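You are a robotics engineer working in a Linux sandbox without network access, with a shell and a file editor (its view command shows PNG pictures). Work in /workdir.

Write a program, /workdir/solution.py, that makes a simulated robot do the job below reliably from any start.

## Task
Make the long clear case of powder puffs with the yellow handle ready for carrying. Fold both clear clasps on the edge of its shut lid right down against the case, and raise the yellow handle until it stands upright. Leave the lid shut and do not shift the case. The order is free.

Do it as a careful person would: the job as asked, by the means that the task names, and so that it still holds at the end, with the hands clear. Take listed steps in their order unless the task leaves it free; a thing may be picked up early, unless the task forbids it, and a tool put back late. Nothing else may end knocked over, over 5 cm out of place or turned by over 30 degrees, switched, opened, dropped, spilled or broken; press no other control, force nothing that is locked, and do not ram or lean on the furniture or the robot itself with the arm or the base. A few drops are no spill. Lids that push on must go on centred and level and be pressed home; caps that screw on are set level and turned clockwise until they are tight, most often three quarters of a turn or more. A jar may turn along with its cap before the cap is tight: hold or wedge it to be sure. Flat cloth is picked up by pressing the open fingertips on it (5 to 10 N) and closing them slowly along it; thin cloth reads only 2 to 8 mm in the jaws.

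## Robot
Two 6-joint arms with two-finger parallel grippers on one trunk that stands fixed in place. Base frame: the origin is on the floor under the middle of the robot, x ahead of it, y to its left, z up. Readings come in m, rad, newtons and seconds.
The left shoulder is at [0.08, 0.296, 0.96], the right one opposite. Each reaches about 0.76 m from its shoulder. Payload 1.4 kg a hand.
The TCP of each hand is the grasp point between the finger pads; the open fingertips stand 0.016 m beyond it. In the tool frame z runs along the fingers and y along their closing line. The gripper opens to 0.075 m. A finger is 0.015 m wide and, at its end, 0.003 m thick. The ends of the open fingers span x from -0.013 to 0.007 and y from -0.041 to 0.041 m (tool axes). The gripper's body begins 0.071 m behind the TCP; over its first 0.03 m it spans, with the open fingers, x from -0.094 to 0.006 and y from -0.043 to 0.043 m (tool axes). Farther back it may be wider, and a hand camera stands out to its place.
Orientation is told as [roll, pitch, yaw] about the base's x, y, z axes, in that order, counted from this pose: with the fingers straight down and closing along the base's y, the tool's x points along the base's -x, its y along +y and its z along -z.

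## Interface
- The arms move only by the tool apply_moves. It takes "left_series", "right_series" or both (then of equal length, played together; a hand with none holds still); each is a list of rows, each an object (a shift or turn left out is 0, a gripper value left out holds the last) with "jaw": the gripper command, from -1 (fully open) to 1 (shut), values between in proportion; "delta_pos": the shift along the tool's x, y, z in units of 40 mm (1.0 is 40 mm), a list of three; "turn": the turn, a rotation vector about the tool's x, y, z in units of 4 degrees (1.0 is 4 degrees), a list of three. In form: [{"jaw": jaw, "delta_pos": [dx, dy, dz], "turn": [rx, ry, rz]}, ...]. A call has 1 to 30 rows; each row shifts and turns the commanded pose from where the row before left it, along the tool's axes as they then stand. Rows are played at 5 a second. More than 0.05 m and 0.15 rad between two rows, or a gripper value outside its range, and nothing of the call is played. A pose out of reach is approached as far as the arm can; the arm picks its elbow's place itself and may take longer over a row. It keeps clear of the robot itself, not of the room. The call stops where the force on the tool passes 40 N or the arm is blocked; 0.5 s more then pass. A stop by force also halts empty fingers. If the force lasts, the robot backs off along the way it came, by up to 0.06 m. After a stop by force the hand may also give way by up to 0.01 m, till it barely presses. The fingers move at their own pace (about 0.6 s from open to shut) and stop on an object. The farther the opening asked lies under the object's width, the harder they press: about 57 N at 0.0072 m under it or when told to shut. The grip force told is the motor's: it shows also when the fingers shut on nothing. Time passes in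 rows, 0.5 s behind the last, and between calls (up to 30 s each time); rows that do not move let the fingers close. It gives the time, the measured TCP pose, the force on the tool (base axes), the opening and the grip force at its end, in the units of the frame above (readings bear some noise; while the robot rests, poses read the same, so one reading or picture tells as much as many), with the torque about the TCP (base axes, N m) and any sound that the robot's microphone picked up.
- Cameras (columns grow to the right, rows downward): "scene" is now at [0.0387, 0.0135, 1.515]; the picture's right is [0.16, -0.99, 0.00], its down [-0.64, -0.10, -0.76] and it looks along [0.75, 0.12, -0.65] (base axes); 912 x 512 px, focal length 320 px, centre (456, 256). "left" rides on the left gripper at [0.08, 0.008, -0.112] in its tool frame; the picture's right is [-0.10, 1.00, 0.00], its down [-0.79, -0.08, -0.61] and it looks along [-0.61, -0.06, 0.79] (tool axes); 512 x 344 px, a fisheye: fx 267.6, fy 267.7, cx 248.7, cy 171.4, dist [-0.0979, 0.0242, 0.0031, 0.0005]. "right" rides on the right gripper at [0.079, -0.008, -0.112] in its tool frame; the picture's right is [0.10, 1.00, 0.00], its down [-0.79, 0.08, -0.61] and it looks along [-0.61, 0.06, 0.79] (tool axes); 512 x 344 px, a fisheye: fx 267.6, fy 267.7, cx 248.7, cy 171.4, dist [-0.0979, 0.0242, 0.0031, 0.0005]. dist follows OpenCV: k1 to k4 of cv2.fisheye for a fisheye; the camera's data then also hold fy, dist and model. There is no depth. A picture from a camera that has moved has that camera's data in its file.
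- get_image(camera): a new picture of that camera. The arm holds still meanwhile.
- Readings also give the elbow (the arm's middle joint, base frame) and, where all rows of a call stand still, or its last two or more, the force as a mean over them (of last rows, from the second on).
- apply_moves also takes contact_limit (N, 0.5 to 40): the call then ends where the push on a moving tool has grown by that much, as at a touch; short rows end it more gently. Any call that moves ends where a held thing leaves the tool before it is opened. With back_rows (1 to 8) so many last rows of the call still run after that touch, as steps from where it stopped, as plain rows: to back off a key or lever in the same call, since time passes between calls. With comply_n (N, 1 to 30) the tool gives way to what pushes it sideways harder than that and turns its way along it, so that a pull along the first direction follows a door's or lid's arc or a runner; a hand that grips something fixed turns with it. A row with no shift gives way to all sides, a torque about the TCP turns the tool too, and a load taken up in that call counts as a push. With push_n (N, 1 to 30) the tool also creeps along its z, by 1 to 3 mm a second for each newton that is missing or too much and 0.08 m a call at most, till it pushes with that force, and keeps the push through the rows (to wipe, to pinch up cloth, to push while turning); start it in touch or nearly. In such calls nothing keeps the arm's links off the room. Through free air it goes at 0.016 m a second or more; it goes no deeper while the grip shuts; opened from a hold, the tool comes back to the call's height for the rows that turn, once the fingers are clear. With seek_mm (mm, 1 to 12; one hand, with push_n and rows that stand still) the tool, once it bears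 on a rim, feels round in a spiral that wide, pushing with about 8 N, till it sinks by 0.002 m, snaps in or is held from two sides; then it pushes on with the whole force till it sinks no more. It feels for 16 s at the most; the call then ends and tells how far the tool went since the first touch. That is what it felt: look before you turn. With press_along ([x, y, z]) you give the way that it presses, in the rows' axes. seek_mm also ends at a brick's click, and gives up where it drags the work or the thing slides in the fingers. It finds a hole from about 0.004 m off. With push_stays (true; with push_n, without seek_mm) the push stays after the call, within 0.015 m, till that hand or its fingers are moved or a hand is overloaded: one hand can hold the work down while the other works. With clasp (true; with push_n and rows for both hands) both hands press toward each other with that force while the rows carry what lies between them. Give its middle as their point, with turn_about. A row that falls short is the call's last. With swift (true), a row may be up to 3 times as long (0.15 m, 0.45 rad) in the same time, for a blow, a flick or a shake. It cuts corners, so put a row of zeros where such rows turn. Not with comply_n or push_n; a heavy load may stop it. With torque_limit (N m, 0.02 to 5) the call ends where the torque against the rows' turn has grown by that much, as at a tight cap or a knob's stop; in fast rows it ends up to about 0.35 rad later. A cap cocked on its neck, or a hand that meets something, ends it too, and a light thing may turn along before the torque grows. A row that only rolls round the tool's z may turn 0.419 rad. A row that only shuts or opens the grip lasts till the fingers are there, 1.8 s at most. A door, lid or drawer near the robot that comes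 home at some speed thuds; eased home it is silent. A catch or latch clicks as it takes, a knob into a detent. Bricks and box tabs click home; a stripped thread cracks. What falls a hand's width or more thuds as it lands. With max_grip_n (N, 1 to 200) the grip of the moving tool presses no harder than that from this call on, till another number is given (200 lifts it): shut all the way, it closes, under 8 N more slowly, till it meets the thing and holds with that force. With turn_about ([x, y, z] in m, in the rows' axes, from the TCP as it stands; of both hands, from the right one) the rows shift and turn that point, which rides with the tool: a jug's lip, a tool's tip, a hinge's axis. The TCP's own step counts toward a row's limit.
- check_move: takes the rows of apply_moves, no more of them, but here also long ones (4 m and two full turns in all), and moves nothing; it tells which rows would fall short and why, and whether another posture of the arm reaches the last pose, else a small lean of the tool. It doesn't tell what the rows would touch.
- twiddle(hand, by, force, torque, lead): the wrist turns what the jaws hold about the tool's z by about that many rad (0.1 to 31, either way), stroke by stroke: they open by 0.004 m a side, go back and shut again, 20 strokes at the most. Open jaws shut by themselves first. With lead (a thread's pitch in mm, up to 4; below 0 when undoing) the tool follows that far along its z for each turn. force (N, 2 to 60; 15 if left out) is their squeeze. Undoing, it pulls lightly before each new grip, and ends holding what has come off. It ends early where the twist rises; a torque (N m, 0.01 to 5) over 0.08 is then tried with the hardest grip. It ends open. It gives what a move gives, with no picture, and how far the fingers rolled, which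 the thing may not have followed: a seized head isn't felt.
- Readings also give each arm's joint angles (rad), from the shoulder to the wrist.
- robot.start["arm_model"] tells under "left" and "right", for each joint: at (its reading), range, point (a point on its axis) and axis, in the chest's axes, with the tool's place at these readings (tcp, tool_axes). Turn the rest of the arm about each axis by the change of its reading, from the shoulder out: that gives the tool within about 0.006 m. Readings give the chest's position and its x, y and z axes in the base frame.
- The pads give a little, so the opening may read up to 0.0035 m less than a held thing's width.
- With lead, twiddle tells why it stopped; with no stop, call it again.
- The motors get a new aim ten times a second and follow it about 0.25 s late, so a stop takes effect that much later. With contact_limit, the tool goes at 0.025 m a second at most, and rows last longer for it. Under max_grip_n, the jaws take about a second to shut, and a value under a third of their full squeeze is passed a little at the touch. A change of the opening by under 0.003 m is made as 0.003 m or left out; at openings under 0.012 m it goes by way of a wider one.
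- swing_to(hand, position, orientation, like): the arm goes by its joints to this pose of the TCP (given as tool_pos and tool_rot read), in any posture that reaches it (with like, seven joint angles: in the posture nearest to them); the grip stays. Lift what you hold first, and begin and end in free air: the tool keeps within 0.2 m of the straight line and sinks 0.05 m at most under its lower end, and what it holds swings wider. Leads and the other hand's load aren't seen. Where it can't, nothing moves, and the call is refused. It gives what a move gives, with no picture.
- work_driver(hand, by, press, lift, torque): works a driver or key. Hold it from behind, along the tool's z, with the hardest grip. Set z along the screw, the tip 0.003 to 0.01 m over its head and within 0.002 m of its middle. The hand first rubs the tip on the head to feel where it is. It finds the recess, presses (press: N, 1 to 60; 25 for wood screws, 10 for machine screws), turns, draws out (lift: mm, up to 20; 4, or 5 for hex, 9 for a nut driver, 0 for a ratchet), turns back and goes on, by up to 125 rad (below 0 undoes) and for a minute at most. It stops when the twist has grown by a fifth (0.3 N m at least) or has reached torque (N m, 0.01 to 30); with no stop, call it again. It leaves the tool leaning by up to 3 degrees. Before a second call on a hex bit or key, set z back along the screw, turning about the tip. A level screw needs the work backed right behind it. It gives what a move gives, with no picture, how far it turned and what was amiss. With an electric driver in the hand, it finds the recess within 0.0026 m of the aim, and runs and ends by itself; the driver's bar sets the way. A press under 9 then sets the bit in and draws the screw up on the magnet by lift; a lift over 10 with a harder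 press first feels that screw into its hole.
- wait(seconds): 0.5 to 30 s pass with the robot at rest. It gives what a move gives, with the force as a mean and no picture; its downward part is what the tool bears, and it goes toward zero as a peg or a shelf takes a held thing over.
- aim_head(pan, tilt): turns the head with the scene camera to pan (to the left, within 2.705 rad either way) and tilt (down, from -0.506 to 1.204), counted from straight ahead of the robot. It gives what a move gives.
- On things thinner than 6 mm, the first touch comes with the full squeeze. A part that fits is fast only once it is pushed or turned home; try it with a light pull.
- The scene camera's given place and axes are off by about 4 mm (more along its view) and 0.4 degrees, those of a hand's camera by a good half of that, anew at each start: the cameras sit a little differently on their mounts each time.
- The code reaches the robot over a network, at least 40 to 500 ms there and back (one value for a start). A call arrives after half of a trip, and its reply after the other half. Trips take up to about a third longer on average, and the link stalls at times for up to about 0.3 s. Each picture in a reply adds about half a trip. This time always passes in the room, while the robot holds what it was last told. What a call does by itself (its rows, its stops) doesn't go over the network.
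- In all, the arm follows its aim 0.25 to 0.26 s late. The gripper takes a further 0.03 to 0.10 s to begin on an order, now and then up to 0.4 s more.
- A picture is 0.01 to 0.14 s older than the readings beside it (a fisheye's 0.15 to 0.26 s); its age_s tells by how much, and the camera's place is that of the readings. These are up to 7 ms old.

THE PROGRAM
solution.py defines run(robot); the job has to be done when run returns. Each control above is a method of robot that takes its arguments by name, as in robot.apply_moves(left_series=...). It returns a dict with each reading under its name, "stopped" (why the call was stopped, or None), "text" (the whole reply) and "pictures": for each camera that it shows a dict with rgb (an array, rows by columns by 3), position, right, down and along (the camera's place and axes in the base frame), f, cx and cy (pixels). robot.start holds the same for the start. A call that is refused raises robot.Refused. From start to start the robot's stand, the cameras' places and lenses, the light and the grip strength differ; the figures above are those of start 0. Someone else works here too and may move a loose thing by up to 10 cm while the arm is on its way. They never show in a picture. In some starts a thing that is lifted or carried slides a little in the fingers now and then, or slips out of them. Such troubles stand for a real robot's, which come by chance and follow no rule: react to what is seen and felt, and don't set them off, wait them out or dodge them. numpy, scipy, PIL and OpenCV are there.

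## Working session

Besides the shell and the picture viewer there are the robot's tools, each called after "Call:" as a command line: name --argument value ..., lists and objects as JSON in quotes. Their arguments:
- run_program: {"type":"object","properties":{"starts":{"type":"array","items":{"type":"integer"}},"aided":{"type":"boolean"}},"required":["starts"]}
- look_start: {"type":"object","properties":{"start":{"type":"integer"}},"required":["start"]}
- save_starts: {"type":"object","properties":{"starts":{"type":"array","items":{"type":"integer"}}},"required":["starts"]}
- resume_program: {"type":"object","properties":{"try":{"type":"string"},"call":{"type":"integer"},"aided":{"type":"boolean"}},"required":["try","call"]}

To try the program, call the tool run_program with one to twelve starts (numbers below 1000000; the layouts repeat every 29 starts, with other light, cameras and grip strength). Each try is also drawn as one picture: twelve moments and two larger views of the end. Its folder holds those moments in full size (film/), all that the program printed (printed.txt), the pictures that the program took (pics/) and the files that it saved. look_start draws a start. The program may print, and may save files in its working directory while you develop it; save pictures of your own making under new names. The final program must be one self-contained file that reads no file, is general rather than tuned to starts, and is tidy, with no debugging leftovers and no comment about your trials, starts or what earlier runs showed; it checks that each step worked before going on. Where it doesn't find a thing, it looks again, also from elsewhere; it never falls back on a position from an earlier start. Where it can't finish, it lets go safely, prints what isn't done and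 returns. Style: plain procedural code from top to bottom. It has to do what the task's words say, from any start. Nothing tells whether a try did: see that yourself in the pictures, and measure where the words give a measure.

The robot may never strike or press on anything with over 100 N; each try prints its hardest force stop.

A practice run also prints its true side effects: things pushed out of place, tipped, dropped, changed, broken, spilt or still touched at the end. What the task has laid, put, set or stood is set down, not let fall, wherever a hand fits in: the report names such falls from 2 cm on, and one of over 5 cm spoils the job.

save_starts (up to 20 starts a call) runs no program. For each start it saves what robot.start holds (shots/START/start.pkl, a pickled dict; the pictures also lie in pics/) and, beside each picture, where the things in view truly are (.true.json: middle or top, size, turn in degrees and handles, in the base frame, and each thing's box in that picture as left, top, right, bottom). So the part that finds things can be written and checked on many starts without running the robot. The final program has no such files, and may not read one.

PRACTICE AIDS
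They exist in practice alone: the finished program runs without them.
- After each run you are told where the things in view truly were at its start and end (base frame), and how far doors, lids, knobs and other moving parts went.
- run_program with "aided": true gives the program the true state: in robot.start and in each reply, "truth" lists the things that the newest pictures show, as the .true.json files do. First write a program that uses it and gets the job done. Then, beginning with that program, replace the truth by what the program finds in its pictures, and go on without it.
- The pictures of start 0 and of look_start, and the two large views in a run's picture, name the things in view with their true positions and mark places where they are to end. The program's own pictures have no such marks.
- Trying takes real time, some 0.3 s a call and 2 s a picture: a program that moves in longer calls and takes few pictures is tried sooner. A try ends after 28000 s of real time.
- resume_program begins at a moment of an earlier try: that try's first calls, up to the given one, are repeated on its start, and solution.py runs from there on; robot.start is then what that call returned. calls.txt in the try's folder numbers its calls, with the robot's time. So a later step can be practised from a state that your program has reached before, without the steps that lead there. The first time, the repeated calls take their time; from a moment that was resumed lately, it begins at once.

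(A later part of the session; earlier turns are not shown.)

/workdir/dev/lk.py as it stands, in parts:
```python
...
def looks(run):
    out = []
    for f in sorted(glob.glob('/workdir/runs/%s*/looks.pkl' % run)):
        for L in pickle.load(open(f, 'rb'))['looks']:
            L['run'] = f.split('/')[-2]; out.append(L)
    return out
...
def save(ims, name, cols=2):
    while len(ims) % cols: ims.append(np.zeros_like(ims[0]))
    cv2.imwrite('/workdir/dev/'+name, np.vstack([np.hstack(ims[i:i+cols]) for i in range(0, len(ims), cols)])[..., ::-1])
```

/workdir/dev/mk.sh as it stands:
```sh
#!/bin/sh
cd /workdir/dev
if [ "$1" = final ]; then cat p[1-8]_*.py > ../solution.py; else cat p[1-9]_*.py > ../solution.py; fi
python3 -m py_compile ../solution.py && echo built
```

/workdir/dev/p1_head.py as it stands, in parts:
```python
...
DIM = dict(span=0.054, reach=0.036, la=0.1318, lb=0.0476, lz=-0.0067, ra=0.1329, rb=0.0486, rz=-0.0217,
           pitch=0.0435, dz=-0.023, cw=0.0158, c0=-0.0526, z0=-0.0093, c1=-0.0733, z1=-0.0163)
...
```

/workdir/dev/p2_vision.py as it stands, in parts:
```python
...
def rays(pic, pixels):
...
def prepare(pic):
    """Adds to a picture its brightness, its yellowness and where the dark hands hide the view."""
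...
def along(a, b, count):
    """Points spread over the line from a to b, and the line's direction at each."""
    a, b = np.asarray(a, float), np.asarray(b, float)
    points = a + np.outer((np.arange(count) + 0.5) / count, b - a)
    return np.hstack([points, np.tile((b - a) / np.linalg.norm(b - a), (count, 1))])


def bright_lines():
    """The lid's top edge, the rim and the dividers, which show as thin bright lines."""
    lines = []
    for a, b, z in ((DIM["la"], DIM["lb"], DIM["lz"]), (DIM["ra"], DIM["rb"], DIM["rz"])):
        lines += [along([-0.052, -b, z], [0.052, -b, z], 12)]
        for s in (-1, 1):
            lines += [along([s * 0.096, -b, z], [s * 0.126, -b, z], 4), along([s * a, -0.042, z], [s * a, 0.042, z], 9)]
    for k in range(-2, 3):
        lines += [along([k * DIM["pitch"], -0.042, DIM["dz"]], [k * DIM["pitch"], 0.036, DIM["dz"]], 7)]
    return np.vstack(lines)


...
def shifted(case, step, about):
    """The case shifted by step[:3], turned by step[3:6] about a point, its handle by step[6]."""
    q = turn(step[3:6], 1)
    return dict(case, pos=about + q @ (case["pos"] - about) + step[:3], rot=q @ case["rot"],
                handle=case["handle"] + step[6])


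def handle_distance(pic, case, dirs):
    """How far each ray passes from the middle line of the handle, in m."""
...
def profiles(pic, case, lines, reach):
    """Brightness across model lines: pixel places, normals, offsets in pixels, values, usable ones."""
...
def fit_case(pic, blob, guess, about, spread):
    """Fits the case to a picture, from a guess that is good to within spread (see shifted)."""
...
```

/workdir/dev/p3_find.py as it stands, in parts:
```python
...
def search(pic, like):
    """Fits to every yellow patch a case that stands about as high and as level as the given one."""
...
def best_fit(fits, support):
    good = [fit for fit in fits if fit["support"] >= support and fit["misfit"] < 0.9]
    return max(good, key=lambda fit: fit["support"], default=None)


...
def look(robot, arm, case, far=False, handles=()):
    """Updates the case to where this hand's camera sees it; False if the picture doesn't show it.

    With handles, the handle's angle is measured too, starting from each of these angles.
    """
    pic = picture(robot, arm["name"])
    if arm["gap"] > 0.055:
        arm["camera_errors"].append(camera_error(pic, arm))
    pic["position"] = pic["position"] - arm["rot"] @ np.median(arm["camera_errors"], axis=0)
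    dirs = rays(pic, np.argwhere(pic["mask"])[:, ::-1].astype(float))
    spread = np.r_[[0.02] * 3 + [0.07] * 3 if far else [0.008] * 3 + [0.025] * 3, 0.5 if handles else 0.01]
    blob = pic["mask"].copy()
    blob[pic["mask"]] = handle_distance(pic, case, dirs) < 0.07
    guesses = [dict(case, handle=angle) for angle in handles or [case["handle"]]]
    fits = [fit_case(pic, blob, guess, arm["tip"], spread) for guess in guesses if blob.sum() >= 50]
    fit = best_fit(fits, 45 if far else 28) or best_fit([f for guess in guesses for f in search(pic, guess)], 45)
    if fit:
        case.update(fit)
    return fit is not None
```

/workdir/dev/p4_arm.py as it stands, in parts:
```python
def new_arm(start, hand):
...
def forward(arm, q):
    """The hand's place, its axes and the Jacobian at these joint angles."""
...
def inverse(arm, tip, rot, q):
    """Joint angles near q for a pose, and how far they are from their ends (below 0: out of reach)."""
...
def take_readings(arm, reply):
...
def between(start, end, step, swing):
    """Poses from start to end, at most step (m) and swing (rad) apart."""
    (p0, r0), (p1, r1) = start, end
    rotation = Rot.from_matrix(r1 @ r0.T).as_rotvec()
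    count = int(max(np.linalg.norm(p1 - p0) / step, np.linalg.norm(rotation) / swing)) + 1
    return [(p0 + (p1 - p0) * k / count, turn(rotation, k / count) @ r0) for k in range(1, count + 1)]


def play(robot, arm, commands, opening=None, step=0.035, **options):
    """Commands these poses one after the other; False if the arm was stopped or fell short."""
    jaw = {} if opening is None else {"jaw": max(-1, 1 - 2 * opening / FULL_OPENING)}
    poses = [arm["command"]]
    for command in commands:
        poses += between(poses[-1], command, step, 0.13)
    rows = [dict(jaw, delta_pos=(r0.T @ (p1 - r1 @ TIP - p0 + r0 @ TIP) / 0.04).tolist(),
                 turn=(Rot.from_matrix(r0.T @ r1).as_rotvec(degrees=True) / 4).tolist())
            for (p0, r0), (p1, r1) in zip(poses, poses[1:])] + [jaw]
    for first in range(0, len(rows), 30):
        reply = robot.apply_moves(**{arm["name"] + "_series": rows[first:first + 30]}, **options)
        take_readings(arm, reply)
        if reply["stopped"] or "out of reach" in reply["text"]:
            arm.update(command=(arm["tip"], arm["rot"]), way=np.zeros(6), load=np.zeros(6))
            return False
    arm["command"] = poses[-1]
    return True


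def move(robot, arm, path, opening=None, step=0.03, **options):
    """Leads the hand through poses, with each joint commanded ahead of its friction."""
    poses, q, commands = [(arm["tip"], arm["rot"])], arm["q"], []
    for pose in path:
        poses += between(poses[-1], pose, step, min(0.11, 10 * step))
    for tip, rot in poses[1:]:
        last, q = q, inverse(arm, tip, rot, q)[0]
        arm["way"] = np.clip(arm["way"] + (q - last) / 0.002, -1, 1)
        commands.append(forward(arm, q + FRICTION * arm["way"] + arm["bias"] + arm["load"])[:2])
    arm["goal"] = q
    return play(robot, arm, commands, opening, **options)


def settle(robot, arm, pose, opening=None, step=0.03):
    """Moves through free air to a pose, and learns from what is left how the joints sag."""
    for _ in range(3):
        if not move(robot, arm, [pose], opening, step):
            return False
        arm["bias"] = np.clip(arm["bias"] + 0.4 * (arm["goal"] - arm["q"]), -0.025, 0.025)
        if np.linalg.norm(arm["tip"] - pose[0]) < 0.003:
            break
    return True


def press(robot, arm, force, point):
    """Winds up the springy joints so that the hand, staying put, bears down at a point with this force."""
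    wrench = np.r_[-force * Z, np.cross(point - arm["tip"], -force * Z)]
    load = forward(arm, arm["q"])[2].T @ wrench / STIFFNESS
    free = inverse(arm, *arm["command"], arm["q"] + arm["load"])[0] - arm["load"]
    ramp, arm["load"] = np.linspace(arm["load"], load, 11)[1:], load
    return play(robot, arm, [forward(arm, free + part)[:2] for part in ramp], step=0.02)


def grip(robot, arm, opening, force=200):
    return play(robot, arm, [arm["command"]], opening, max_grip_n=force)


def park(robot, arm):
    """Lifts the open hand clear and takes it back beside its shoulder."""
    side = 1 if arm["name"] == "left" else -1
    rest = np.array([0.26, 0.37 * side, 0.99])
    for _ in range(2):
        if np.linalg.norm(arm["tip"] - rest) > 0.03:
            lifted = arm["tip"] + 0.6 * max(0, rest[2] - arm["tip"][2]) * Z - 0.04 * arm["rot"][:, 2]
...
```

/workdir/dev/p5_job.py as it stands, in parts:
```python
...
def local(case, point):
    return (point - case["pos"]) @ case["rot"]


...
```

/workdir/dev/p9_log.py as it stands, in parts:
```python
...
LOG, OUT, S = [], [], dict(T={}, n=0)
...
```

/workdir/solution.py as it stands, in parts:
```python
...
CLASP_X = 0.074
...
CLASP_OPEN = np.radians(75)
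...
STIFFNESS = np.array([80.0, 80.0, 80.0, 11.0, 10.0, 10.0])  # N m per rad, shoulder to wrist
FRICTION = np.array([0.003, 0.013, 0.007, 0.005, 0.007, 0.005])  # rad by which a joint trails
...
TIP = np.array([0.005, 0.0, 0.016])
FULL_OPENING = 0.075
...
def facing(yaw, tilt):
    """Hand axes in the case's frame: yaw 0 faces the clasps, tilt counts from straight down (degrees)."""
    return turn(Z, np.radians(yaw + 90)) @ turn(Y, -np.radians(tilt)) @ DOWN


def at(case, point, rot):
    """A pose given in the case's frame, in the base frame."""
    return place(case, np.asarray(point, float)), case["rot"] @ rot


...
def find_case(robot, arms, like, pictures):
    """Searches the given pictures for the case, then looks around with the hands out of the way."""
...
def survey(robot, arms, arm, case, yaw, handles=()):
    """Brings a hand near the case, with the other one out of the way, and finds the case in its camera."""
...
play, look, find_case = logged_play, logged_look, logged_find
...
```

View /workdir/dev/o1.png

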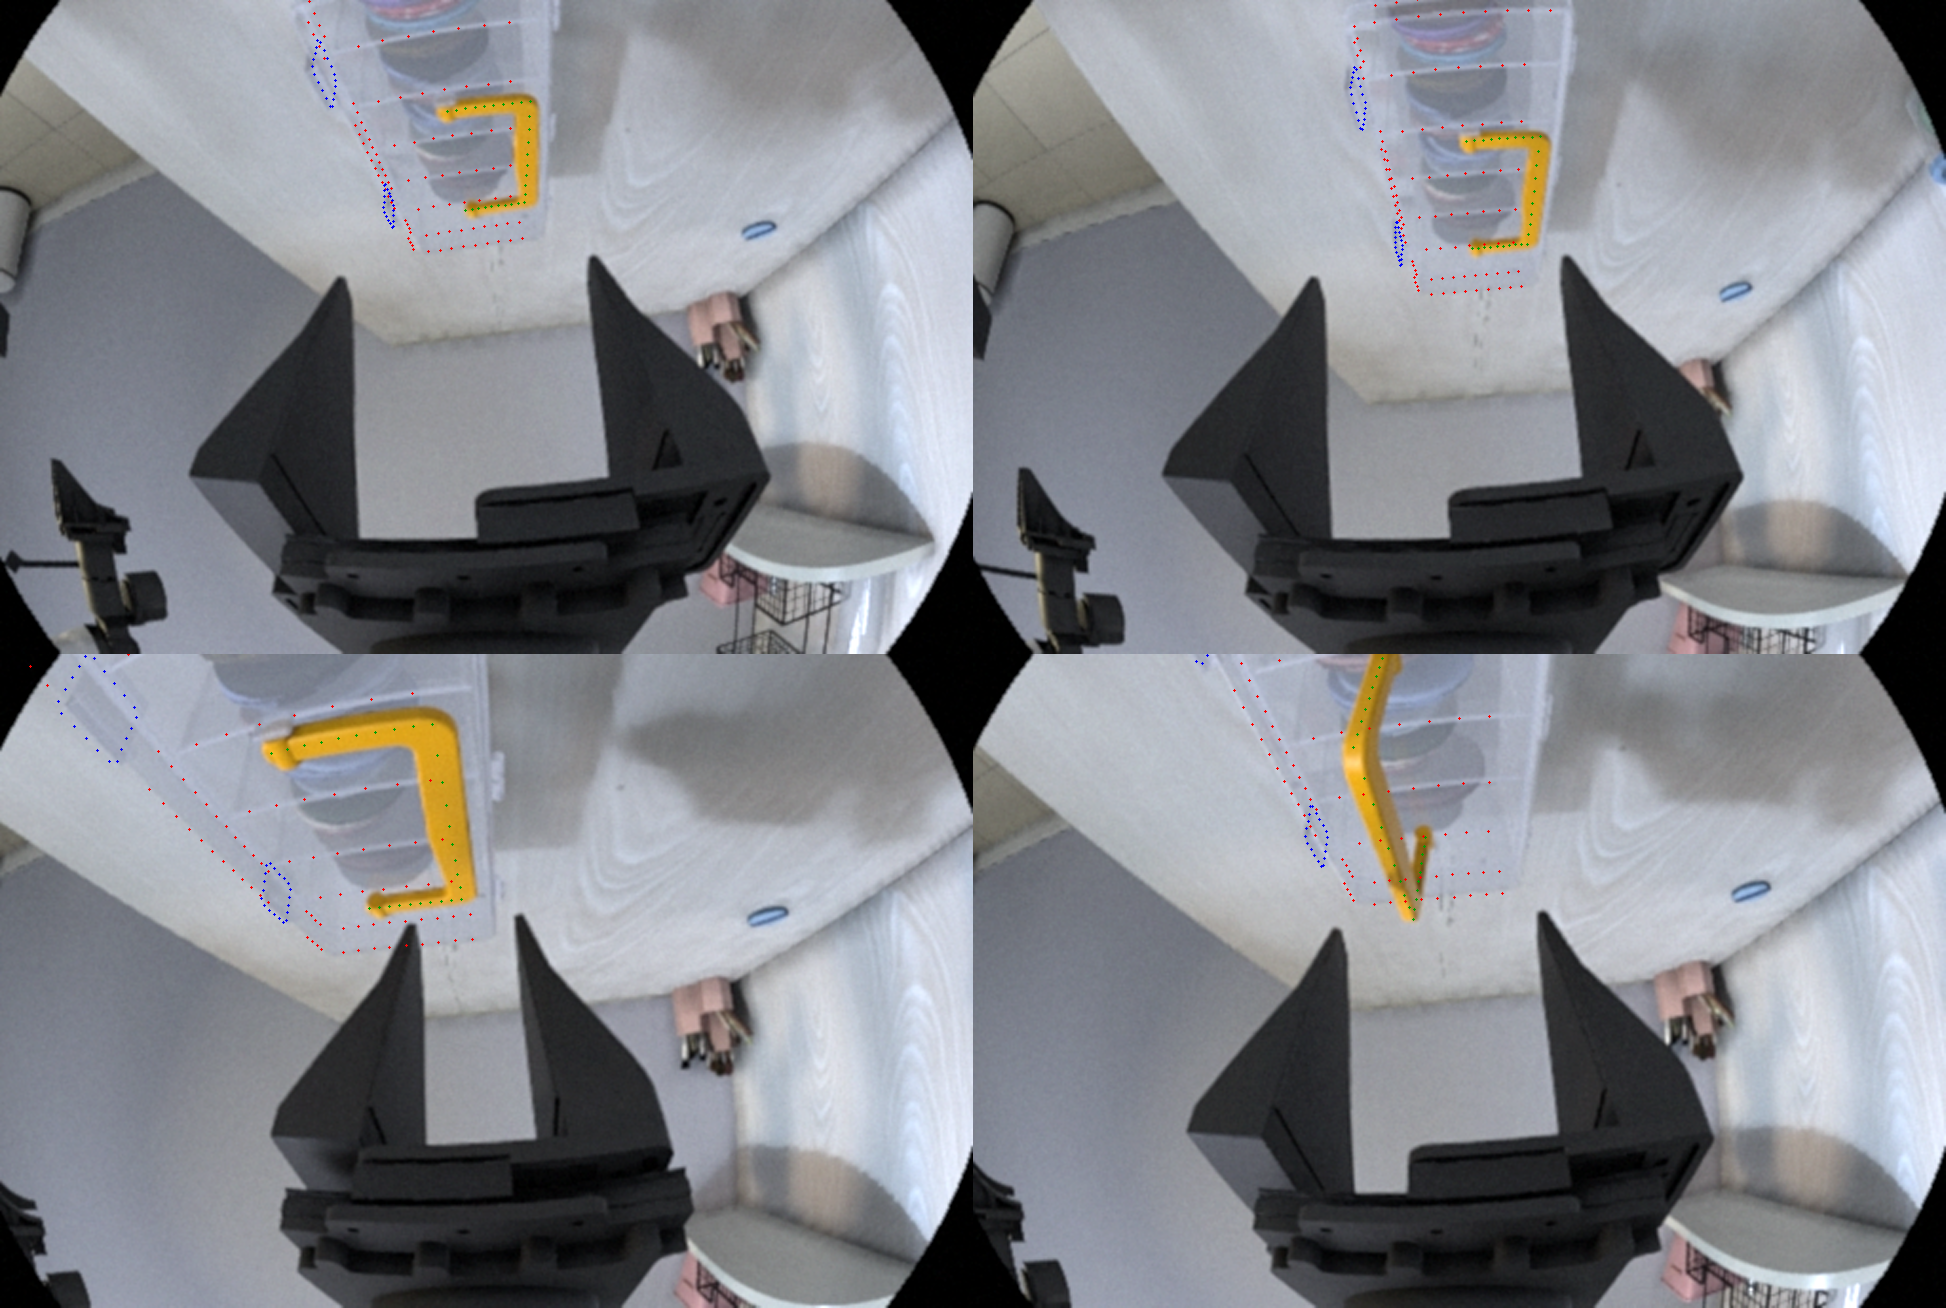

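```bash
cd /workdir/dev && python3 - <<'E'
import sys; sys.path.insert(0,'/workdir/dev')
from lk import *
LL=[l for l in looks('021')+looks('020')+looks('018') if l['ok']]
groups={'R':[], 'L':[]}
seen={}
for l in LL:
    k=(l['run'],l['hand']); seen[k]=seen.get(k,0)+1
    if seen[k]<=7: groups['L' if l['hand']=='left' else 'R'].append(l)
vs=np.arange(-62,62.1,1)/1000; zs=np.arange(0,-84,-1)/1000; us=np.r_[np.linspace(-.12,-.098,3),np.linspace(-.045,.045,8),np.linspace(.098,.12,3)]
rows=[]
for g,ls in groups.items():
    acc=np.zeros((len(zs),len(vs))); cnt=acc.copy()
    for l in ls:
        pic=prepare(l['pic']); case=l['after']
        V,Zz,U=np.meshgrid(vs,zs,us); P=np.stack([U,V,Zz],-1).reshape(-1,3)
        lines=np.hstack([P,np.tile(X,(len(P),1))])
        for c in range(0,len(lines),50000):
            at_,n,off,val,us_=profiles(pic,case,lines[c:c+50000],0)
            s=np.maximum(-gaussian_filter1d(val,2.5,order=2)[:,6]/0.003,0); s=s/(1+s)*us_
            if c==0: S,W=[s],[us_]
            else: S.append(s); W.append(us_)
        acc+=np.concatenate(S).reshape(len(zs),len(vs),-1).sum(2); cnt+=np.concatenate(W).reshape(len(zs),len(vs),-1).sum(2)
    m=acc/np.maximum(cnt,30); print(g,len(ls),m.max())
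    im=cv2.applyColorMap(np.clip(m/0.5*255,0,255).astype(np.uint8),cv2.COLORMAP_INFERNO)[...,::-1]
    im=cv2.resize(im,None,fx=6,fy=6,interpolation=cv2.INTER_NEAREST).copy()
    for v in range(-60,61,10): cv2.putText(im,str(v),((v+62)*6-8,500),0,.4,(255,255,255))
    for z in range(0,81,10): cv2.putText(im,str(-z),(370,z*6+8),0,.4,(255,255,255))
    rows.append(im)
    for z in (7,22): print(g,z,m[z,105:117].round(2)*100,m[z,9:19].round(2)*100)
save(rows,'o1.png')
E
```

```text
R 55 0.7043512123406848
R 7 [10.  9. 11. 13. 16. 18. 17. 14. 11. 10. 12. 14.] [14.  3.  1.  6. 25. 67. 70. 45. 15.  2.]
R 22 [ 7. 10. 15. 20. 25. 29. 29. 28. 24. 19. 14. 13.] [16. 12. 23. 50. 59. 60. 49. 19.  3.  2.]
L 35 0.42105169746819443
L 7 [17. 32. 33. 26. 15. 13. 18. 19. 14. 12.  9.  9.] [ 8.  9. 11. 16. 35. 42. 21.  9.  8. 11.]
L 22 [13. 17. 17. 21. 31. 33. 30. 19. 18. 21. 21. 13.] [ 5.  5.  9. 16. 31. 33. 20.  4.  2.  6.]
```

View /workdir/dev/o1.png

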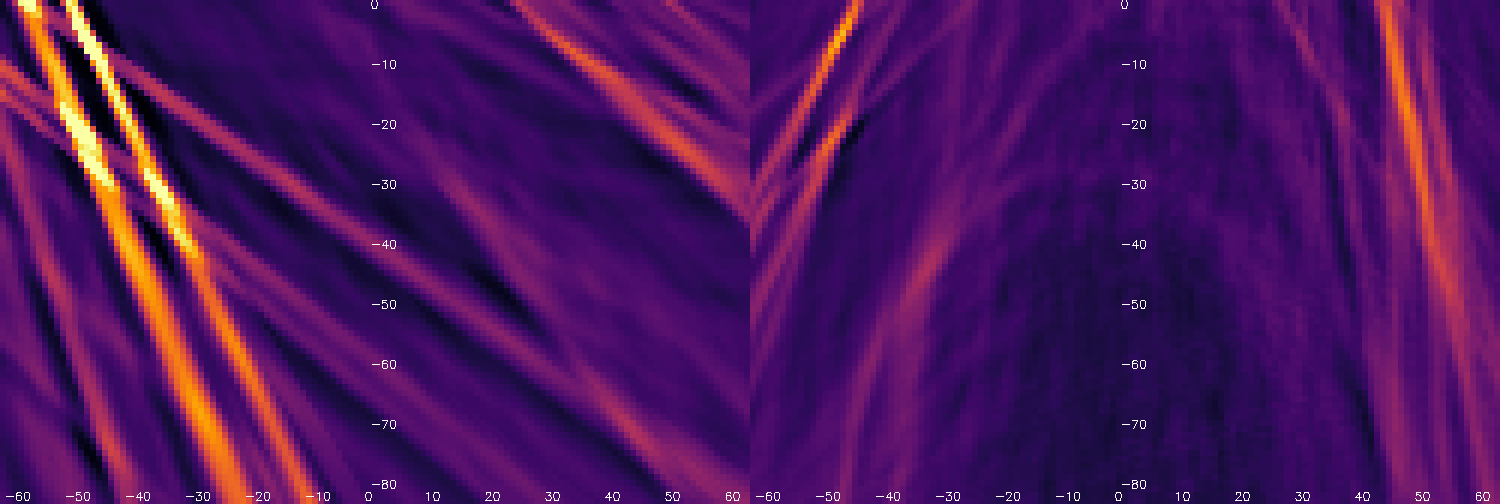

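```bash
cd /workdir/dev && python3 - <<'E'
s=open('p2_vision.py').read()
s=s.replace('''    lines = []
    for a, b, z in''','''    lines = [along([-0.124, DIM["rb"], DIM["rz"]], [0.124, DIM["rb"], DIM["rz"]], 24)]
    for a, b, z in''')
open('p2_vision.py','w').write(s)
E
cat > vb.py <<'E'
import sys; sys.path.insert(0,'/workdir/dev')
from lk import *
from multiprocessing import Pool
def job(l):
    pic=prepare(l['pic']); case=l['after'] if l['ok'] else l['before']
    T=l['T']
    if T: case=dict(case,clasps=T['clasps'])
    blob = pic["mask"].copy(); blob[blob] = handle_distance(pic, case, rays(pic, np.argwhere(blob)[:, ::-1].astype(float))) < 0.07
    far='survey' in l['who']; hd=0.5 if T and T['handle']>.3 else .01
    sp=np.r_[[0.02]*3+[0.07]*3 if far else [0.008]*3+[0.025]*3,hd]
    ref=fit_case(pic,blob,case,l['tip'],sp); rng=np.random.default_rng(l['n']); fits=[ref]
    for k in range(5):
        g=shifted(ref,rng.normal(size=7)*np.r_[sp[:6]*.7,0 if hd<.1 else .2],l['tip']); fits.append(fit_case(pic,blob,g,l['tip'],sp))
    ref=max(fits,key=lambda f:f['support'])
    E=np.array([np.r_[np.linalg.norm(local(f,l['tip'])-local(ref,l['tip']))*1000,np.degrees(Rot.from_matrix(ref['rot'].T@f['rot']).magnitude()),f['support'],np.degrees(f['handle']-(T['handle'] if T else 0)),f['misfit']] for f in fits[1:]])
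    return l['run'],l['n'],l['hand'],far,ref['support'],E
if __name__=='__main__':
    LL=[];seen={}
    for l in sum((looks(r) for r in sys.argv[1:]),[]):
        k=(l['run'],l['hand']); seen[k]=seen.get(k,0)+1
        if l['hand']=='left' or seen[k]<=6: LL.append(l)
    with Pool(2) as p: R=p.map(job,LL)
    for hand in ('right','left'):
        for far in (True,False):
            r=[x for x in R if x[2]==hand and x[3]==far]
            if not r: continue
            E=np.vstack([x[5] for x in r])
            print(hand,'far' if far else 'near',len(r),'ref sup',np.percentile([x[4] for x in r],[0,10,50]),'pos',np.percentile(E[:,0],[50,90,97,100]),'rot',np.percentile(E[:,1],[50,90,97,100]),'H',np.percentile(E[:,3],[0,10,50,90,100]),'mis',E[:,4].max().round(2))
    for x in R:
        bad=x[5][x[5][:,0]>(10 if x[3] else 3.5)]
        if len(bad): print(*x[:4],round(x[4]),*[str(b[:3]) for b in bad])
E
OMP_NUM_THREADS=1 python3 vb.py 018 020 021
```

```text
right far 14 ref sup [66.1 66.7 88.5] pos [0.  0.2 0.3 0.3] rot [0.  0.1 0.2 0.2] H [-3.1 -2.8 -0.6  0.   0.4] mis 0.47
right near 38 ref sup [44.4 47.3 64.5] pos [ 0.1  0.2  0.3 37.5] rot [0.1 0.1 0.2 1.6] H [-1.1 -0.6 -0.2  0.1  0.3] mis 0.56
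left far 16 ref sup [41.7 42.5 50.6] pos [ 0.2  3.   9.6 23.5] rot [0.1 1.  3.2 3.7] H [-0.8 -0.6 -0.3  0.2  0.8] mis 0.6
left near 31 ref sup [32.9 36.4 41.9] pos [ 0.2  0.9  3.1 12.1] rot [0.1 0.6 2.5 9.8] H [-4.  -1.8 -0.4  0.1 21.3] mis 0.97
020_start2 26 right False 50 [37.5  1.6 18.7]
021_start6 50 left True 45 [23.5  1.5 33. ]
021_start6 54 left True 43 [17.3  2.6 39.1]
021_start6 86 left False 39 [ 3.6  9.8 29.1]
021_start8 89 left False 46 [ 3.8  3.2 39.1]
021_start8 108 left False 42 [12.1  4.2 13.8]
```

```bash
cd /workdir/dev && grep -h -o "stopped in.*" ../runs/021_start8/trace.txt ../runs/021_start22/trace.txt; grep -B2 -A4 "stopped in" ../runs/021_start8/trace.txt | tr -s ' ' | cut -c1-170; python3 - <<'E'
s=open('p3_find.py').read()
old=s[s.index("    guesses = [dict(case, handle=angle)"):]
new='''    guesses = [dict(case, handle=angle) for angle in handles or [case["handle"]]]
    jolts = np.random.default_rng(0).normal(size=(3, 7)) * spread * [[0], [0.5], [0.5]]
    fits = [fit_case(pic, blob, shifted(guess, np.r_[jolt[:6], 0], arm["tip"]), arm["tip"], spread)
            for guess in guesses for jolt in jolts if blob.sum() >= 50]
    fit = best_fit(fits, 34 if far else 28) or best_fit([f for guess in guesses for f in search(pic, guess)], 42)
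    if fit:
        case.update(fit)
    return fit is not None
'''
open('p3_find.py','w').write(s.replace(old,new))

s=open('p4_arm.py').read()
old=s[s.index("def play("):s.index("def move(")]
new='''def rows_through(poses):
    """The rows that take the hand from each of these poses to the next."""
    return [dict(delta_pos=(r0.T @ (p1 - r1 @ TIP - p0 + r0 @ TIP) / 0.04).tolist(),
                 turn=(Rot.from_matrix(r0.T @ r1).as_rotvec(degrees=True) / 4).tolist())
            for (p0, r0), (p1, r1) in zip(poses, poses[1:])]


def play(robot, arm, commands, opening=None, step=0.035, **options):
    """Commands these poses one after the other; False if the arm was stopped or fell short."""
    jaw = {} if opening is None else {"jaw": max(-1, 1 - 2 * opening / FULL_OPENING)}
    poses = [arm["command"]]
    for command in commands:
        poses += between(poses[-1], command, step, 0.13)
    rows = [dict(row, **jaw) for row in rows_through(poses) + [{}]]
    arm["command"] = poses[-1]
    for first in range(0, len(rows), 30):
        reply = robot.apply_moves(**{arm["name"] + "_series": rows[first:first + 30]}, **options)
        take_readings(arm, reply)
        short = "out of reach" in reply["text"]
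        if reply["stopped"] or short and not arm["load"].any():
            arm.update(command=forward(arm, arm["q"] + arm["bias"])[:2], way=np.zeros(6), load=np.zeros(6))
        if reply["stopped"] or short:
            return False
    return True


'''
s=s.replace(old,new)
old=s[s.index("def settle("):s.index("def grip(")]
new='''def settle(robot, arm, pose, opening=None, step=0.03):
    """Moves through free air to a pose, and learns from what is left how the joints sag."""
    for _ in range(3):
        if not move(robot, arm, [pose], opening, step):
            return False
        miss = np.linalg.norm(arm["tip"] - pose[0])
        if miss > 0.008:
            arm["command"] = forward(arm, arm["q"] + FRICTION * arm["way"] + arm["bias"])[:2]
        else:
            arm["bias"] = np.clip(arm["bias"] + 0.4 * (arm["goal"] - arm["q"]), -0.025, 0.025)
        if miss < 0.003:
            break
    return True


def wind_up(arm, q, force, point):
    """How far the springy joints must be commanded beyond q for the hand to push with a force at a point."""
    tip, _, jacobian = forward(arm, q)
    return jacobian.T @ np.r_[force, np.cross(point - tip, force)] / STIFFNESS


def press(robot, arm, force, point):
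    """Makes the hand, staying put, push with this force at a point."""
    load = wind_up(arm, arm["q"], force, point)
    free = inverse(arm, *arm["command"], arm["q"] + arm["load"])[0] - arm["load"]
    ramp, arm["load"] = np.linspace(arm["load"], load, 11)[1:], load
    return play(robot, arm, [forward(arm, free + part)[:2] for part in ramp], step=0.02)


'''
s=s.replace(old,new)
open('p4_arm.py','w').write(s)
E
./mk.sh final && cat >> ../solution.py <<'E'


def run(robot):
    arms = [new_arm(robot.start, hand) for hand in ("left", "right")]
    like = dict(pos=0.8 * Z, rot=np.eye(3), handle=0.0, clasps=[CLASP_OPEN, CLASP_OPEN])
    case = find_case(robot, arms, like, [prepare(pic) for pic in robot.start["pictures"].values()])
    arm = arms[1]
    survey(robot, arms, arm, case, 0)
    first = True
    for side in (-1, 1):
        for roll in (1, -1):
            out = []
            for lean in (-40, -30, -20, -10, 0, 10, 20, 30):
                rot = facing(0, 32) @ turn(Z, roll * np.pi / 2) @ turn(Y, -np.radians(lean))
                poses = [at(case, [side * CLASP_X, y, z], rot) for y, z in ((-0.055, 0.045), (-0.047, -0.004), (-0.036, -0.028))]
                q, room = inverse(arm, *poses[-1], arm["at"])
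                up = poses[-1][0] + poses[-1][1][:, 1] * roll * 0.034
                poses.append(forward(arm, q + wind_up(arm, q, case["rot"] @ [0, 9, -28], up))[:2])
                poses.append(forward(arm, q + wind_up(arm, q, case["rot"] @ [0, 0, -28], up))[:2])
                r = robot.check_move(right_series=rows_through([arm["command"]] + poses))
                if first or (side, roll, lean) == (-1, 1, 0): print({k: v for k, v in r.items() if k != 'pictures'})
                first = False
                import re
                out.append('%d:%.2f %s' % (lean, room, re.findall(r'rows? [\d ,-]+|body', r['text'])[:2]))
            print(side, roll, *out)
E
```

```text
stopped in row 2 (right hand): the arm was blocked (hand on something outside); the commanded pose is now the measured one
stopped in row 21 (right hand): the arm was blocked (hand on something outside); the commanded pose is now the measured one
 49 t102 r press<squeeze tip [ 64.8 -43.6 -45.4] off [ -4.7 -7.4 -17.4] F [ 2. 4. 23.] gap 69.1 G7 | case [0.7 2.1 0. ] 0.4 H -0 C [-0. 11.2] L -0
 50 t108 r grip<squeeze tip [ 65.1 -42.8 -45.1] off [ -4.4 -6.6 -17.1] F [ 2. 4. 25.] gap 67.0 G16 | case [0. 1.4 0. ] 0.4 H -0 C [-0. 10.4] L -0
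 51 t109 r grip<squeeze tip [ 70.1 -27.2 -21.9] off [0.6 8.9 6.1] F [-3. -8. 4.] gap 57.3 G0 | case [-1.4 12.7 0. ] 3.7 H -0 C [-0. 11.2] L -0 stopped in row 2 (right han
 52 t112 r press<squeeze tip [ 71.1 -26.8 -19.9] off [1.6 9.4 8.1] F [-2. -5. 3.] gap 50.2 G0 | case [-0.7 21.9 0. ] 3.2 H -0 C [-0. 11.2] L -0
 53 t113 r grip<squeeze tip [ 72.6 -23.9 -16.4] off [ 3.1 12.3 11.6] F [ 1. 1. -0.] gap 68.2 G0 | case [-0.7 21.9 0. ] 3.2 H -0 C [-0. 11.2] L -0 right hand out of reach,
 54 t116 r move<shut_cl tip [ 60.2 -66.4 10.7] off [ -9.3 -17.3 -27.4] F [ 3. 6. -1.] gap 68.2 G0 | case [-1.4 19.8 0. ] 2.4 H -0 C [-0. 11.2] L -0
 55 t120 r move<survey tip [ -8.2 -115.7 53.8] off [ -8.2 -15.7 -26.2] F [ 2. 6. -0.] gap 75.0 G0 | case [-1.4 19.8 0. ] 2.4 H -0 C [-0. 11.2] L -0
built
```

Call:
run_program --starts '[5]' --aided true

```text
start 5: the program ran to its end; ended at 12 s after 35 calls; force stops 0; side effects: none; picture: runs/022_start5/film.png
truly, at the start (base frame, m): left clasp middle [0.317, -0.326, 0.817], turned to 74.8 degrees (shut 0.0, open 100.0); right clasp middle [0.317, -0.474, 0.817], turned to 74.8 degrees (shut 0.0, open 100.0); carry handle middle [0.409, -0.4, 0.829], turned to -0.0 degrees (shut 0.0, open 90.0); puff case lid middle [0.38, -0.4, 0.822], turned to -0.0 degrees (shut 0.0, open 184.0); powder puff middle [0.372, -0.35, 0.777]; powder puff middle [0.377, -0.341, 0.78]; powder puff middle [0.371, -0.325, 0.777]; powder puff middle [0.372, -0.371, 0.777]; powder puff middle [0.377, -0.308, 0.78]; powder puff middle [0.376, -0.333, 0.776]; powder puff middle [0.38, -0.363, 0.778]; powder puff middle [0.372, -0.291, 0.778]; powder puff middle [0.377, -0.299, 0.779]; powder puff middle [0.374, -0.394, 0.777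]; powder puff middle [0.382, -0.386, 0.779]; stained powder puff middle [0.372, -0.279, 0.779]
truly, at the end (base frame, m): left clasp middle [0.317, -0.326, 0.817], turned to 74.8 degrees (shut 0.0, open 100.0); right clasp middle [0.317, -0.474, 0.817], turned to 74.8 degrees (shut 0.0, open 100.0); carry handle middle [0.409, -0.4, 0.829], turned to -0.0 degrees (shut 0.0, open 90.0); puff case lid middle [0.38, -0.4, 0.822], turned to -0.0 degrees (shut 0.0, open 184.0); powder puff middle [0.374, -0.394, 0.777]; powder puff middle [0.37, -0.43, 0.777]; powder puff middle [0.372, -0.371, 0.777]; powder puff middle [0.375, -0.421, 0.778]; powder puff middle [0.373, -0.411, 0.775]; powder puff middle [0.369, -0.438, 0.776]; powder puff middle [0.382, -0.386, 0.779]; powder puff middle [0.372, -0.35, 0.777]; powder puff middle [0.38, -0.363, 0.778]; stained powder puff middle [0.372, -0.453, 0.777]; puff case middle [0.377, -0.4, 0.779], turned -90.0 degrees; powder puff middle [0.377, -0.341, 0.78]
truly, parts that move: left clasp turns from 0 (shut) to 100 (open) degrees: 74.8 at the start, 74.8 to 74.8 on the way, 74.8 at the end; right clasp turns from 0 (shut) to 100 (open) degrees: 74.8 at the start, 74.8 to 74.8 on the way, 74.8 at the end; carry handle turns from 0 (shut) to 90 (open) degrees: -0 at the start, -0 to -0 on the way, -0 at the end; puff case lid turns from 0 (shut) to 184 (open) degrees: -0 at the start, -0 to -0 on the way, -0 at the end
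-0.367, 0.784], [0.347, -0.368, 0.784], [0.347, -0.372, 0.784]], 'top_z': 0.802}, {'name': 'powder puff', 'centre': [0.375, -0.421, 0.778], 'corners': [[0.4, -0.424, 0.784], [0.399, -0.417, 0.778], [0.35, -0.417, 0.78], [0.351, -0.425, 0.778]], 'top_z': 0.804}, {'name': 'powder puff', 'centre': [0.373, -0.411, 0.775], 'corners': [[0.395, -0.407, 0.769], [0.351, -0.409, 0.775], [0.351, -0.415, 0.78], [0.394, -0.413, 0.774]], 'top_z': 0.797}, {'name': 'powder puff', 'centre': [0.369, -0.438, 0.776], 'corners': [[0.392, -0.44, 0.78], [0.391, -0.435, 0.774], [0.346, -0.435, 0.778], [0.346, -0.44, 0.772]], 'top_z': 0.799}, {'name': 'powder puff', 'centre': [0.382, -0.386, 0.779], 'corners': [[0.408, -0.384, 0.778], [0.356, -0.381, 0.781], [0.357, -0.389, 0.781], [0.407, -0.391, 0.777]], 'top_z': 0.806}, {'name': 'powder puff', 'centre': [0.372, -0.35, 0.777], 'corners': [[0.395, -0.354, 0.778], [0.396, -0.348, 0.772], [0.348, -0.346, 0.776], [0.347, -0.353, 0.782]], 'top_z': 0.802}, {'name': 'powder puff', 'centre': [0.38, -0.363, 0.778], 'corners': [[0.405, -0.365, 0.772], [0.405, -0.359, 0.779], [0.356, -0.359, 0.777], [0.356, -0.366, 0.777]], 'top_z': 0.803}, {'name': 'stained powder puff', 'centre': [0.372, -0.453, 0.777], 'corners': [[0.395, -0.455, 0.77], [0.394, -0.447, 0.781], [0.347, -0.451, 0.783], [0.35, -0.458, 0.766]], 'top_z': 0.801}, {'name': 'puff case', 'centre': [0.377, -0.4, 0.779], 'size': [0.267, 0.105, 0.059], 'yaw': -90.0, 'tilt': 0, 'foot_top_z': [0.75, 0.809]}, {'name': 'powder puff', 'centre': [0.377, -0.341, 0.78], 'corners': [[0.404, -0.344, 0.785], [0.403, -0.337, 0.778], [0.35, -0.338, 0.782], [0.35, -0.343, 0.774]], 'top_z': 0.807}]}
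-1 1 -40:0.70 [] -30:0.68 [] -20:0.53 [] -10:0.40 ['row 5 ', 'row 5'] 0:0.30 ['row 5 ', 'row 5'] 10:0.23 ['row 4, 5 ', 'row 4'] 20:0.21 ['row 4, 5 ', 'row 4'] 30:0.22 ['row 4, 5 ', 'row 4']
-1 -1 -40:0.58 [] -30:0.44 [] -20:0.33 ['row 5 ', 'row 5'] -10:0.25 ['row 5 ', 'row 5'] 0:0.22 ['row 4, 5 ', 'row 4'] 10:0.22 ['row 4, 5 ', 'row 4'] 20:0.21 ['row 4, 5 ', 'row 4'] 30:-0.00 ['row 2, 5 ', 'row 2']
1 1 -40:0.39 [] -30:0.68 [] -20:0.90 [] -10:0.91 [] 0:0.73 [] 10:0.57 ['row 5 ', 'row 5'] 20:0.44 ['row 5 ', 'row 5'] 30:0.33 ['row 5 ', 'row 5']
1 -1 -40:0.30 [] -30:0.26 ['row 5 ', 'row 5'] -20:0.17 ['row 5 ', 'row 5'] -10:0.06 ['row 5 ', 'row 5'] 0:-0.02 ['row 1, 2, 3, 4, 5 ', 'row 1'] 10:-0.05 ['row 1, 2, 3, 4, 5 ', 'row 1'] 20:-0.08 ['row 1, 2, 3, 4, 5 ', 'row 1'] 30:-0.12 ['row 1, 2, 3, 4 ', 'row 1']
```

```bash
cd /workdir/dev && cat mk.sh && cat p1_head.py && cat p4_arm.py
```

```text
#!/bin/sh
cd /workdir/dev
if [ "$1" = final ]; then cat p[1-8]_*.py > ../solution.py; else cat p[1-9]_*.py > ../solution.py; fi
python3 -m py_compile ../solution.py && echo built
"""Makes the clear case ready for carrying: snaps its two clasps shut and raises its handle.

The case is light and the arms are soft and read their own pose only roughly. So every step is
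planned from the working hand's own camera, and a clasp is squeezed between two fingers of one
hand: one fingertip presses on the lid, which also holds the case still, the other closes the clasp.
"""
import cv2
import numpy as np
from scipy.ndimage import gaussian_filter1d, map_coordinates
from scipy.optimize import least_squares
from scipy.spatial.transform import Rotation as Rot

X, Y, Z = np.eye(3)

# The case's own frame: origin midway between the handle's pivots, x along the case (to the
# right when facing the clasps), y toward the lid's hinge, z up. Lengths in m.
DIM = dict(span=0.054, reach=0.036, la=0.1318, lb=0.0476, lz=-0.0067, ra=0.1329, rb=0.0486, rz=-0.0217,
           pitch=0.0435, dz=-0.023, cw=0.0158, c0=-0.0526, z0=-0.0093, c1=-0.0733, z1=-0.0163)
LID_TOP = -0.005
CLASP_X = 0.074
CLASP_PIVOT = np.array([0.0, -0.053, -0.013])
CLASP_OPEN = np.radians(75)
CLASP_CATCH = np.radians(11)  # where a folded clasp meets its catch

# The arms. A hand's place is that of the point between its fingertips.
JOINTS = [0, 1, 3, 4, 5, 6]
STIFFNESS = np.array([80.0, 80.0, 80.0, 11.0, 10.0, 10.0])  # N m per rad, shoulder to wrist
FRICTION = np.array([0.003, 0.013, 0.007, 0.005, 0.007, 0.005])  # rad by which a joint trails
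DOWN = np.diag([-1.0, 1.0, -1.0])
TIP = np.array([0.005, 0.0, 0.016])
FULL_OPENING = 0.075
PINCH = 0.068  # the opening that spans a clasp and the lid
PUSH = 0.06  # the opening while one finger pushes the handle
LIFT = np.radians(55)  # how far the handle is lifted in the grip




def new_arm(start, hand):
    model = start["arm_model"][hand]
    arm = {key: np.array(model[key], float)[JOINTS] for key in ("at", "range", "point", "axis")}
    arm["axis"] /= np.linalg.norm(arm["axis"], axis=1, keepdims=True)
    arm["point"] += start["chest position"]
    arm["home_rot"] = Rot.from_matrix(np.array(model["tool_axes"]).T).as_matrix()
    arm["home_tip"] = np.array(model["tcp"]) + start["chest position"] + arm["home_rot"] @ TIP
    arm.update(name=hand, q=arm["at"], way=np.zeros(6), bias=np.zeros(6), load=np.zeros(6), clicks=0)
    take_readings(arm, start)
    arm["command"] = arm["tip"], arm["rot"]
    arm["camera_errors"] = [camera_error(prepare(start["pictures"][hand]), arm)]
    return arm


def forward(arm, q):
    """The hand's place, its axes and the Jacobian at these joint angles."""
    rot, shift, points, axes = np.eye(3), np.zeros(3), [], []
    turns = Rot.from_rotvec(arm["axis"] * (q - arm["at"])[:, None]).as_matrix()
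    for point, axis, joint in zip(arm["point"], arm["axis"], turns):
        points.append(rot @ point + shift)
        axes.append(rot @ axis)
        shift = shift + rot @ (point - joint @ point)
        rot = rot @ joint
    tip = rot @ arm["home_tip"] + shift
    return tip, rot @ arm["home_rot"], np.vstack([np.cross(axes, tip - points).T, np.transpose(axes)])


def inverse(arm, tip, rot, q):
    """Joint angles near q for a pose, and how far they are from their ends (below 0: out of reach)."""
    low, high = arm["range"].T
    for _ in range(40):
        p, r, jacobian = forward(arm, q)
        error = np.r_[tip - p, 0.2 * Rot.from_matrix(rot @ r.T).as_rotvec()]
        if np.linalg.norm(error) < 3e-5:
            return q, min((q - low).min(), (high - q).min())
        jacobian[3:] *= 0.2
        step = np.linalg.solve(jacobian.T @ jacobian + 1e-4 * np.eye(6), jacobian.T @ error)
        q = np.clip(q + step * min(1, 0.4 / np.abs(step).max()), low, high)
    return q, -np.linalg.norm(error)


def take_readings(arm, reply):
    hand = arm["name"]
    arm["rot"] = Rot.from_euler("xyz", reply[hand + "_tool_rot"]).as_matrix() @ DOWN
    arm["tip"] = np.array(reply[hand + "_tool_pos"]) + arm["rot"] @ TIP
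    arm["q"] = inverse(arm, arm["tip"], arm["rot"], np.array(reply[hand + "_joint angles"])[JOINTS])[0]
    arm["gap"] = reply[hand + "_finger_gap"]
    arm["clicks"] += "click" in reply.get("text", "")


def between(start, end, step, swing):
    """Poses from start to end, at most step (m) and swing (rad) apart."""
    (p0, r0), (p1, r1) = start, end
    rotation = Rot.from_matrix(r1 @ r0.T).as_rotvec()
    count = int(max(np.linalg.norm(p1 - p0) / step, np.linalg.norm(rotation) / swing)) + 1
    return [(p0 + (p1 - p0) * k / count, turn(rotation, k / count) @ r0) for k in range(1, count + 1)]


def rows_through(poses):
    """The rows that take the hand from each of these poses to the next."""
    return [dict(delta_pos=(r0.T @ (p1 - r1 @ TIP - p0 + r0 @ TIP) / 0.04).tolist(),
                 turn=(Rot.from_matrix(r0.T @ r1).as_rotvec(degrees=True) / 4).tolist())
            for (p0, r0), (p1, r1) in zip(poses, poses[1:])]


def play(robot, arm, commands, opening=None, step=0.035, **options):
    """Commands these poses one after the other; False if the arm was stopped or fell short."""
    jaw = {} if opening is None else {"jaw": max(-1, 1 - 2 * opening / FULL_OPENING)}
    poses = [arm["command"]]
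    for command in commands:
        poses += between(poses[-1], command, step, 0.13)
    rows = [dict(row, **jaw) for row in rows_through(poses) + [{}]]
    arm["command"] = poses[-1]
    for first in range(0, len(rows), 30):
        reply = robot.apply_moves(**{arm["name"] + "_series": rows[first:first + 30]}, **options)
        take_readings(arm, reply)
        short = "out of reach" in reply["text"]
        if reply["stopped"] or short and not arm["load"].any():
            arm.update(command=forward(arm, arm["q"] + arm["bias"])[:2], way=np.zeros(6), load=np.zeros(6))
        if reply["stopped"] or short:
            return False
    return True


def move(robot, arm, path, opening=None, step=0.03, **options):
    """Leads the hand through poses, with each joint commanded ahead of its friction."""
    poses, q, commands = [(arm["tip"], arm["rot"])], arm["q"], []
    for pose in path:
        poses += between(poses[-1], pose, step, min(0.11, 10 * step))
    for tip, rot in poses[1:]:
        last, q = q, inverse(arm, tip, rot, q)[0]
        arm["way"] = np.clip(arm["way"] + (q - last) / 0.002, -1, 1)
        commands.append(forward(arm, q + FRICTION * arm["way"] + arm["bias"] + arm["load"])[:2])
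    arm["goal"] = q
    return play(robot, arm, commands, opening, **options)


def settle(robot, arm, pose, opening=None, step=0.03):
    """Moves through free air to a pose, and learns from what is left how the joints sag."""
    for _ in range(3):
        if not move(robot, arm, [pose], opening, step):
            return False
        miss = np.linalg.norm(arm["tip"] - pose[0])
        if miss > 0.008:
            arm["command"] = forward(arm, arm["q"] + FRICTION * arm["way"] + arm["bias"])[:2]
        else:
            arm["bias"] = np.clip(arm["bias"] + 0.4 * (arm["goal"] - arm["q"]), -0.025, 0.025)
        if miss < 0.003:
            break
    return True


def wind_up(arm, q, force, point):
    """How far the springy joints must be commanded beyond q for the hand to push with a force at a point."""
    tip, _, jacobian = forward(arm, q)
    return jacobian.T @ np.r_[force, np.cross(point - tip, force)] / STIFFNESS


def press(robot, arm, force, point):
    """Makes the hand, staying put, push with this force at a point."""
    load = wind_up(arm, arm["q"], force, point)
    free = inverse(arm, *arm["command"], arm["q"] + arm["load"])[0] - arm["load"]
    ramp, arm["load"] = np.linspace(arm["load"], load, 11)[1:], load
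    return play(robot, arm, [forward(arm, free + part)[:2] for part in ramp], step=0.02)


def grip(robot, arm, opening, force=200):
    return play(robot, arm, [arm["command"]], opening, max_grip_n=force)


def park(robot, arm):
    """Lifts the open hand clear and takes it back beside its shoulder."""
    side = 1 if arm["name"] == "left" else -1
    rest = np.array([0.26, 0.37 * side, 0.99])
    for _ in range(2):
        if np.linalg.norm(arm["tip"] - rest) > 0.03:
            lifted = arm["tip"] + 0.6 * max(0, rest[2] - arm["tip"][2]) * Z - 0.04 * arm["rot"][:, 2]
            move(robot, arm, [(lifted, arm["rot"]), (rest, turn(Z, 0.3 * side) @ DOWN)], FULL_OPENING)
```

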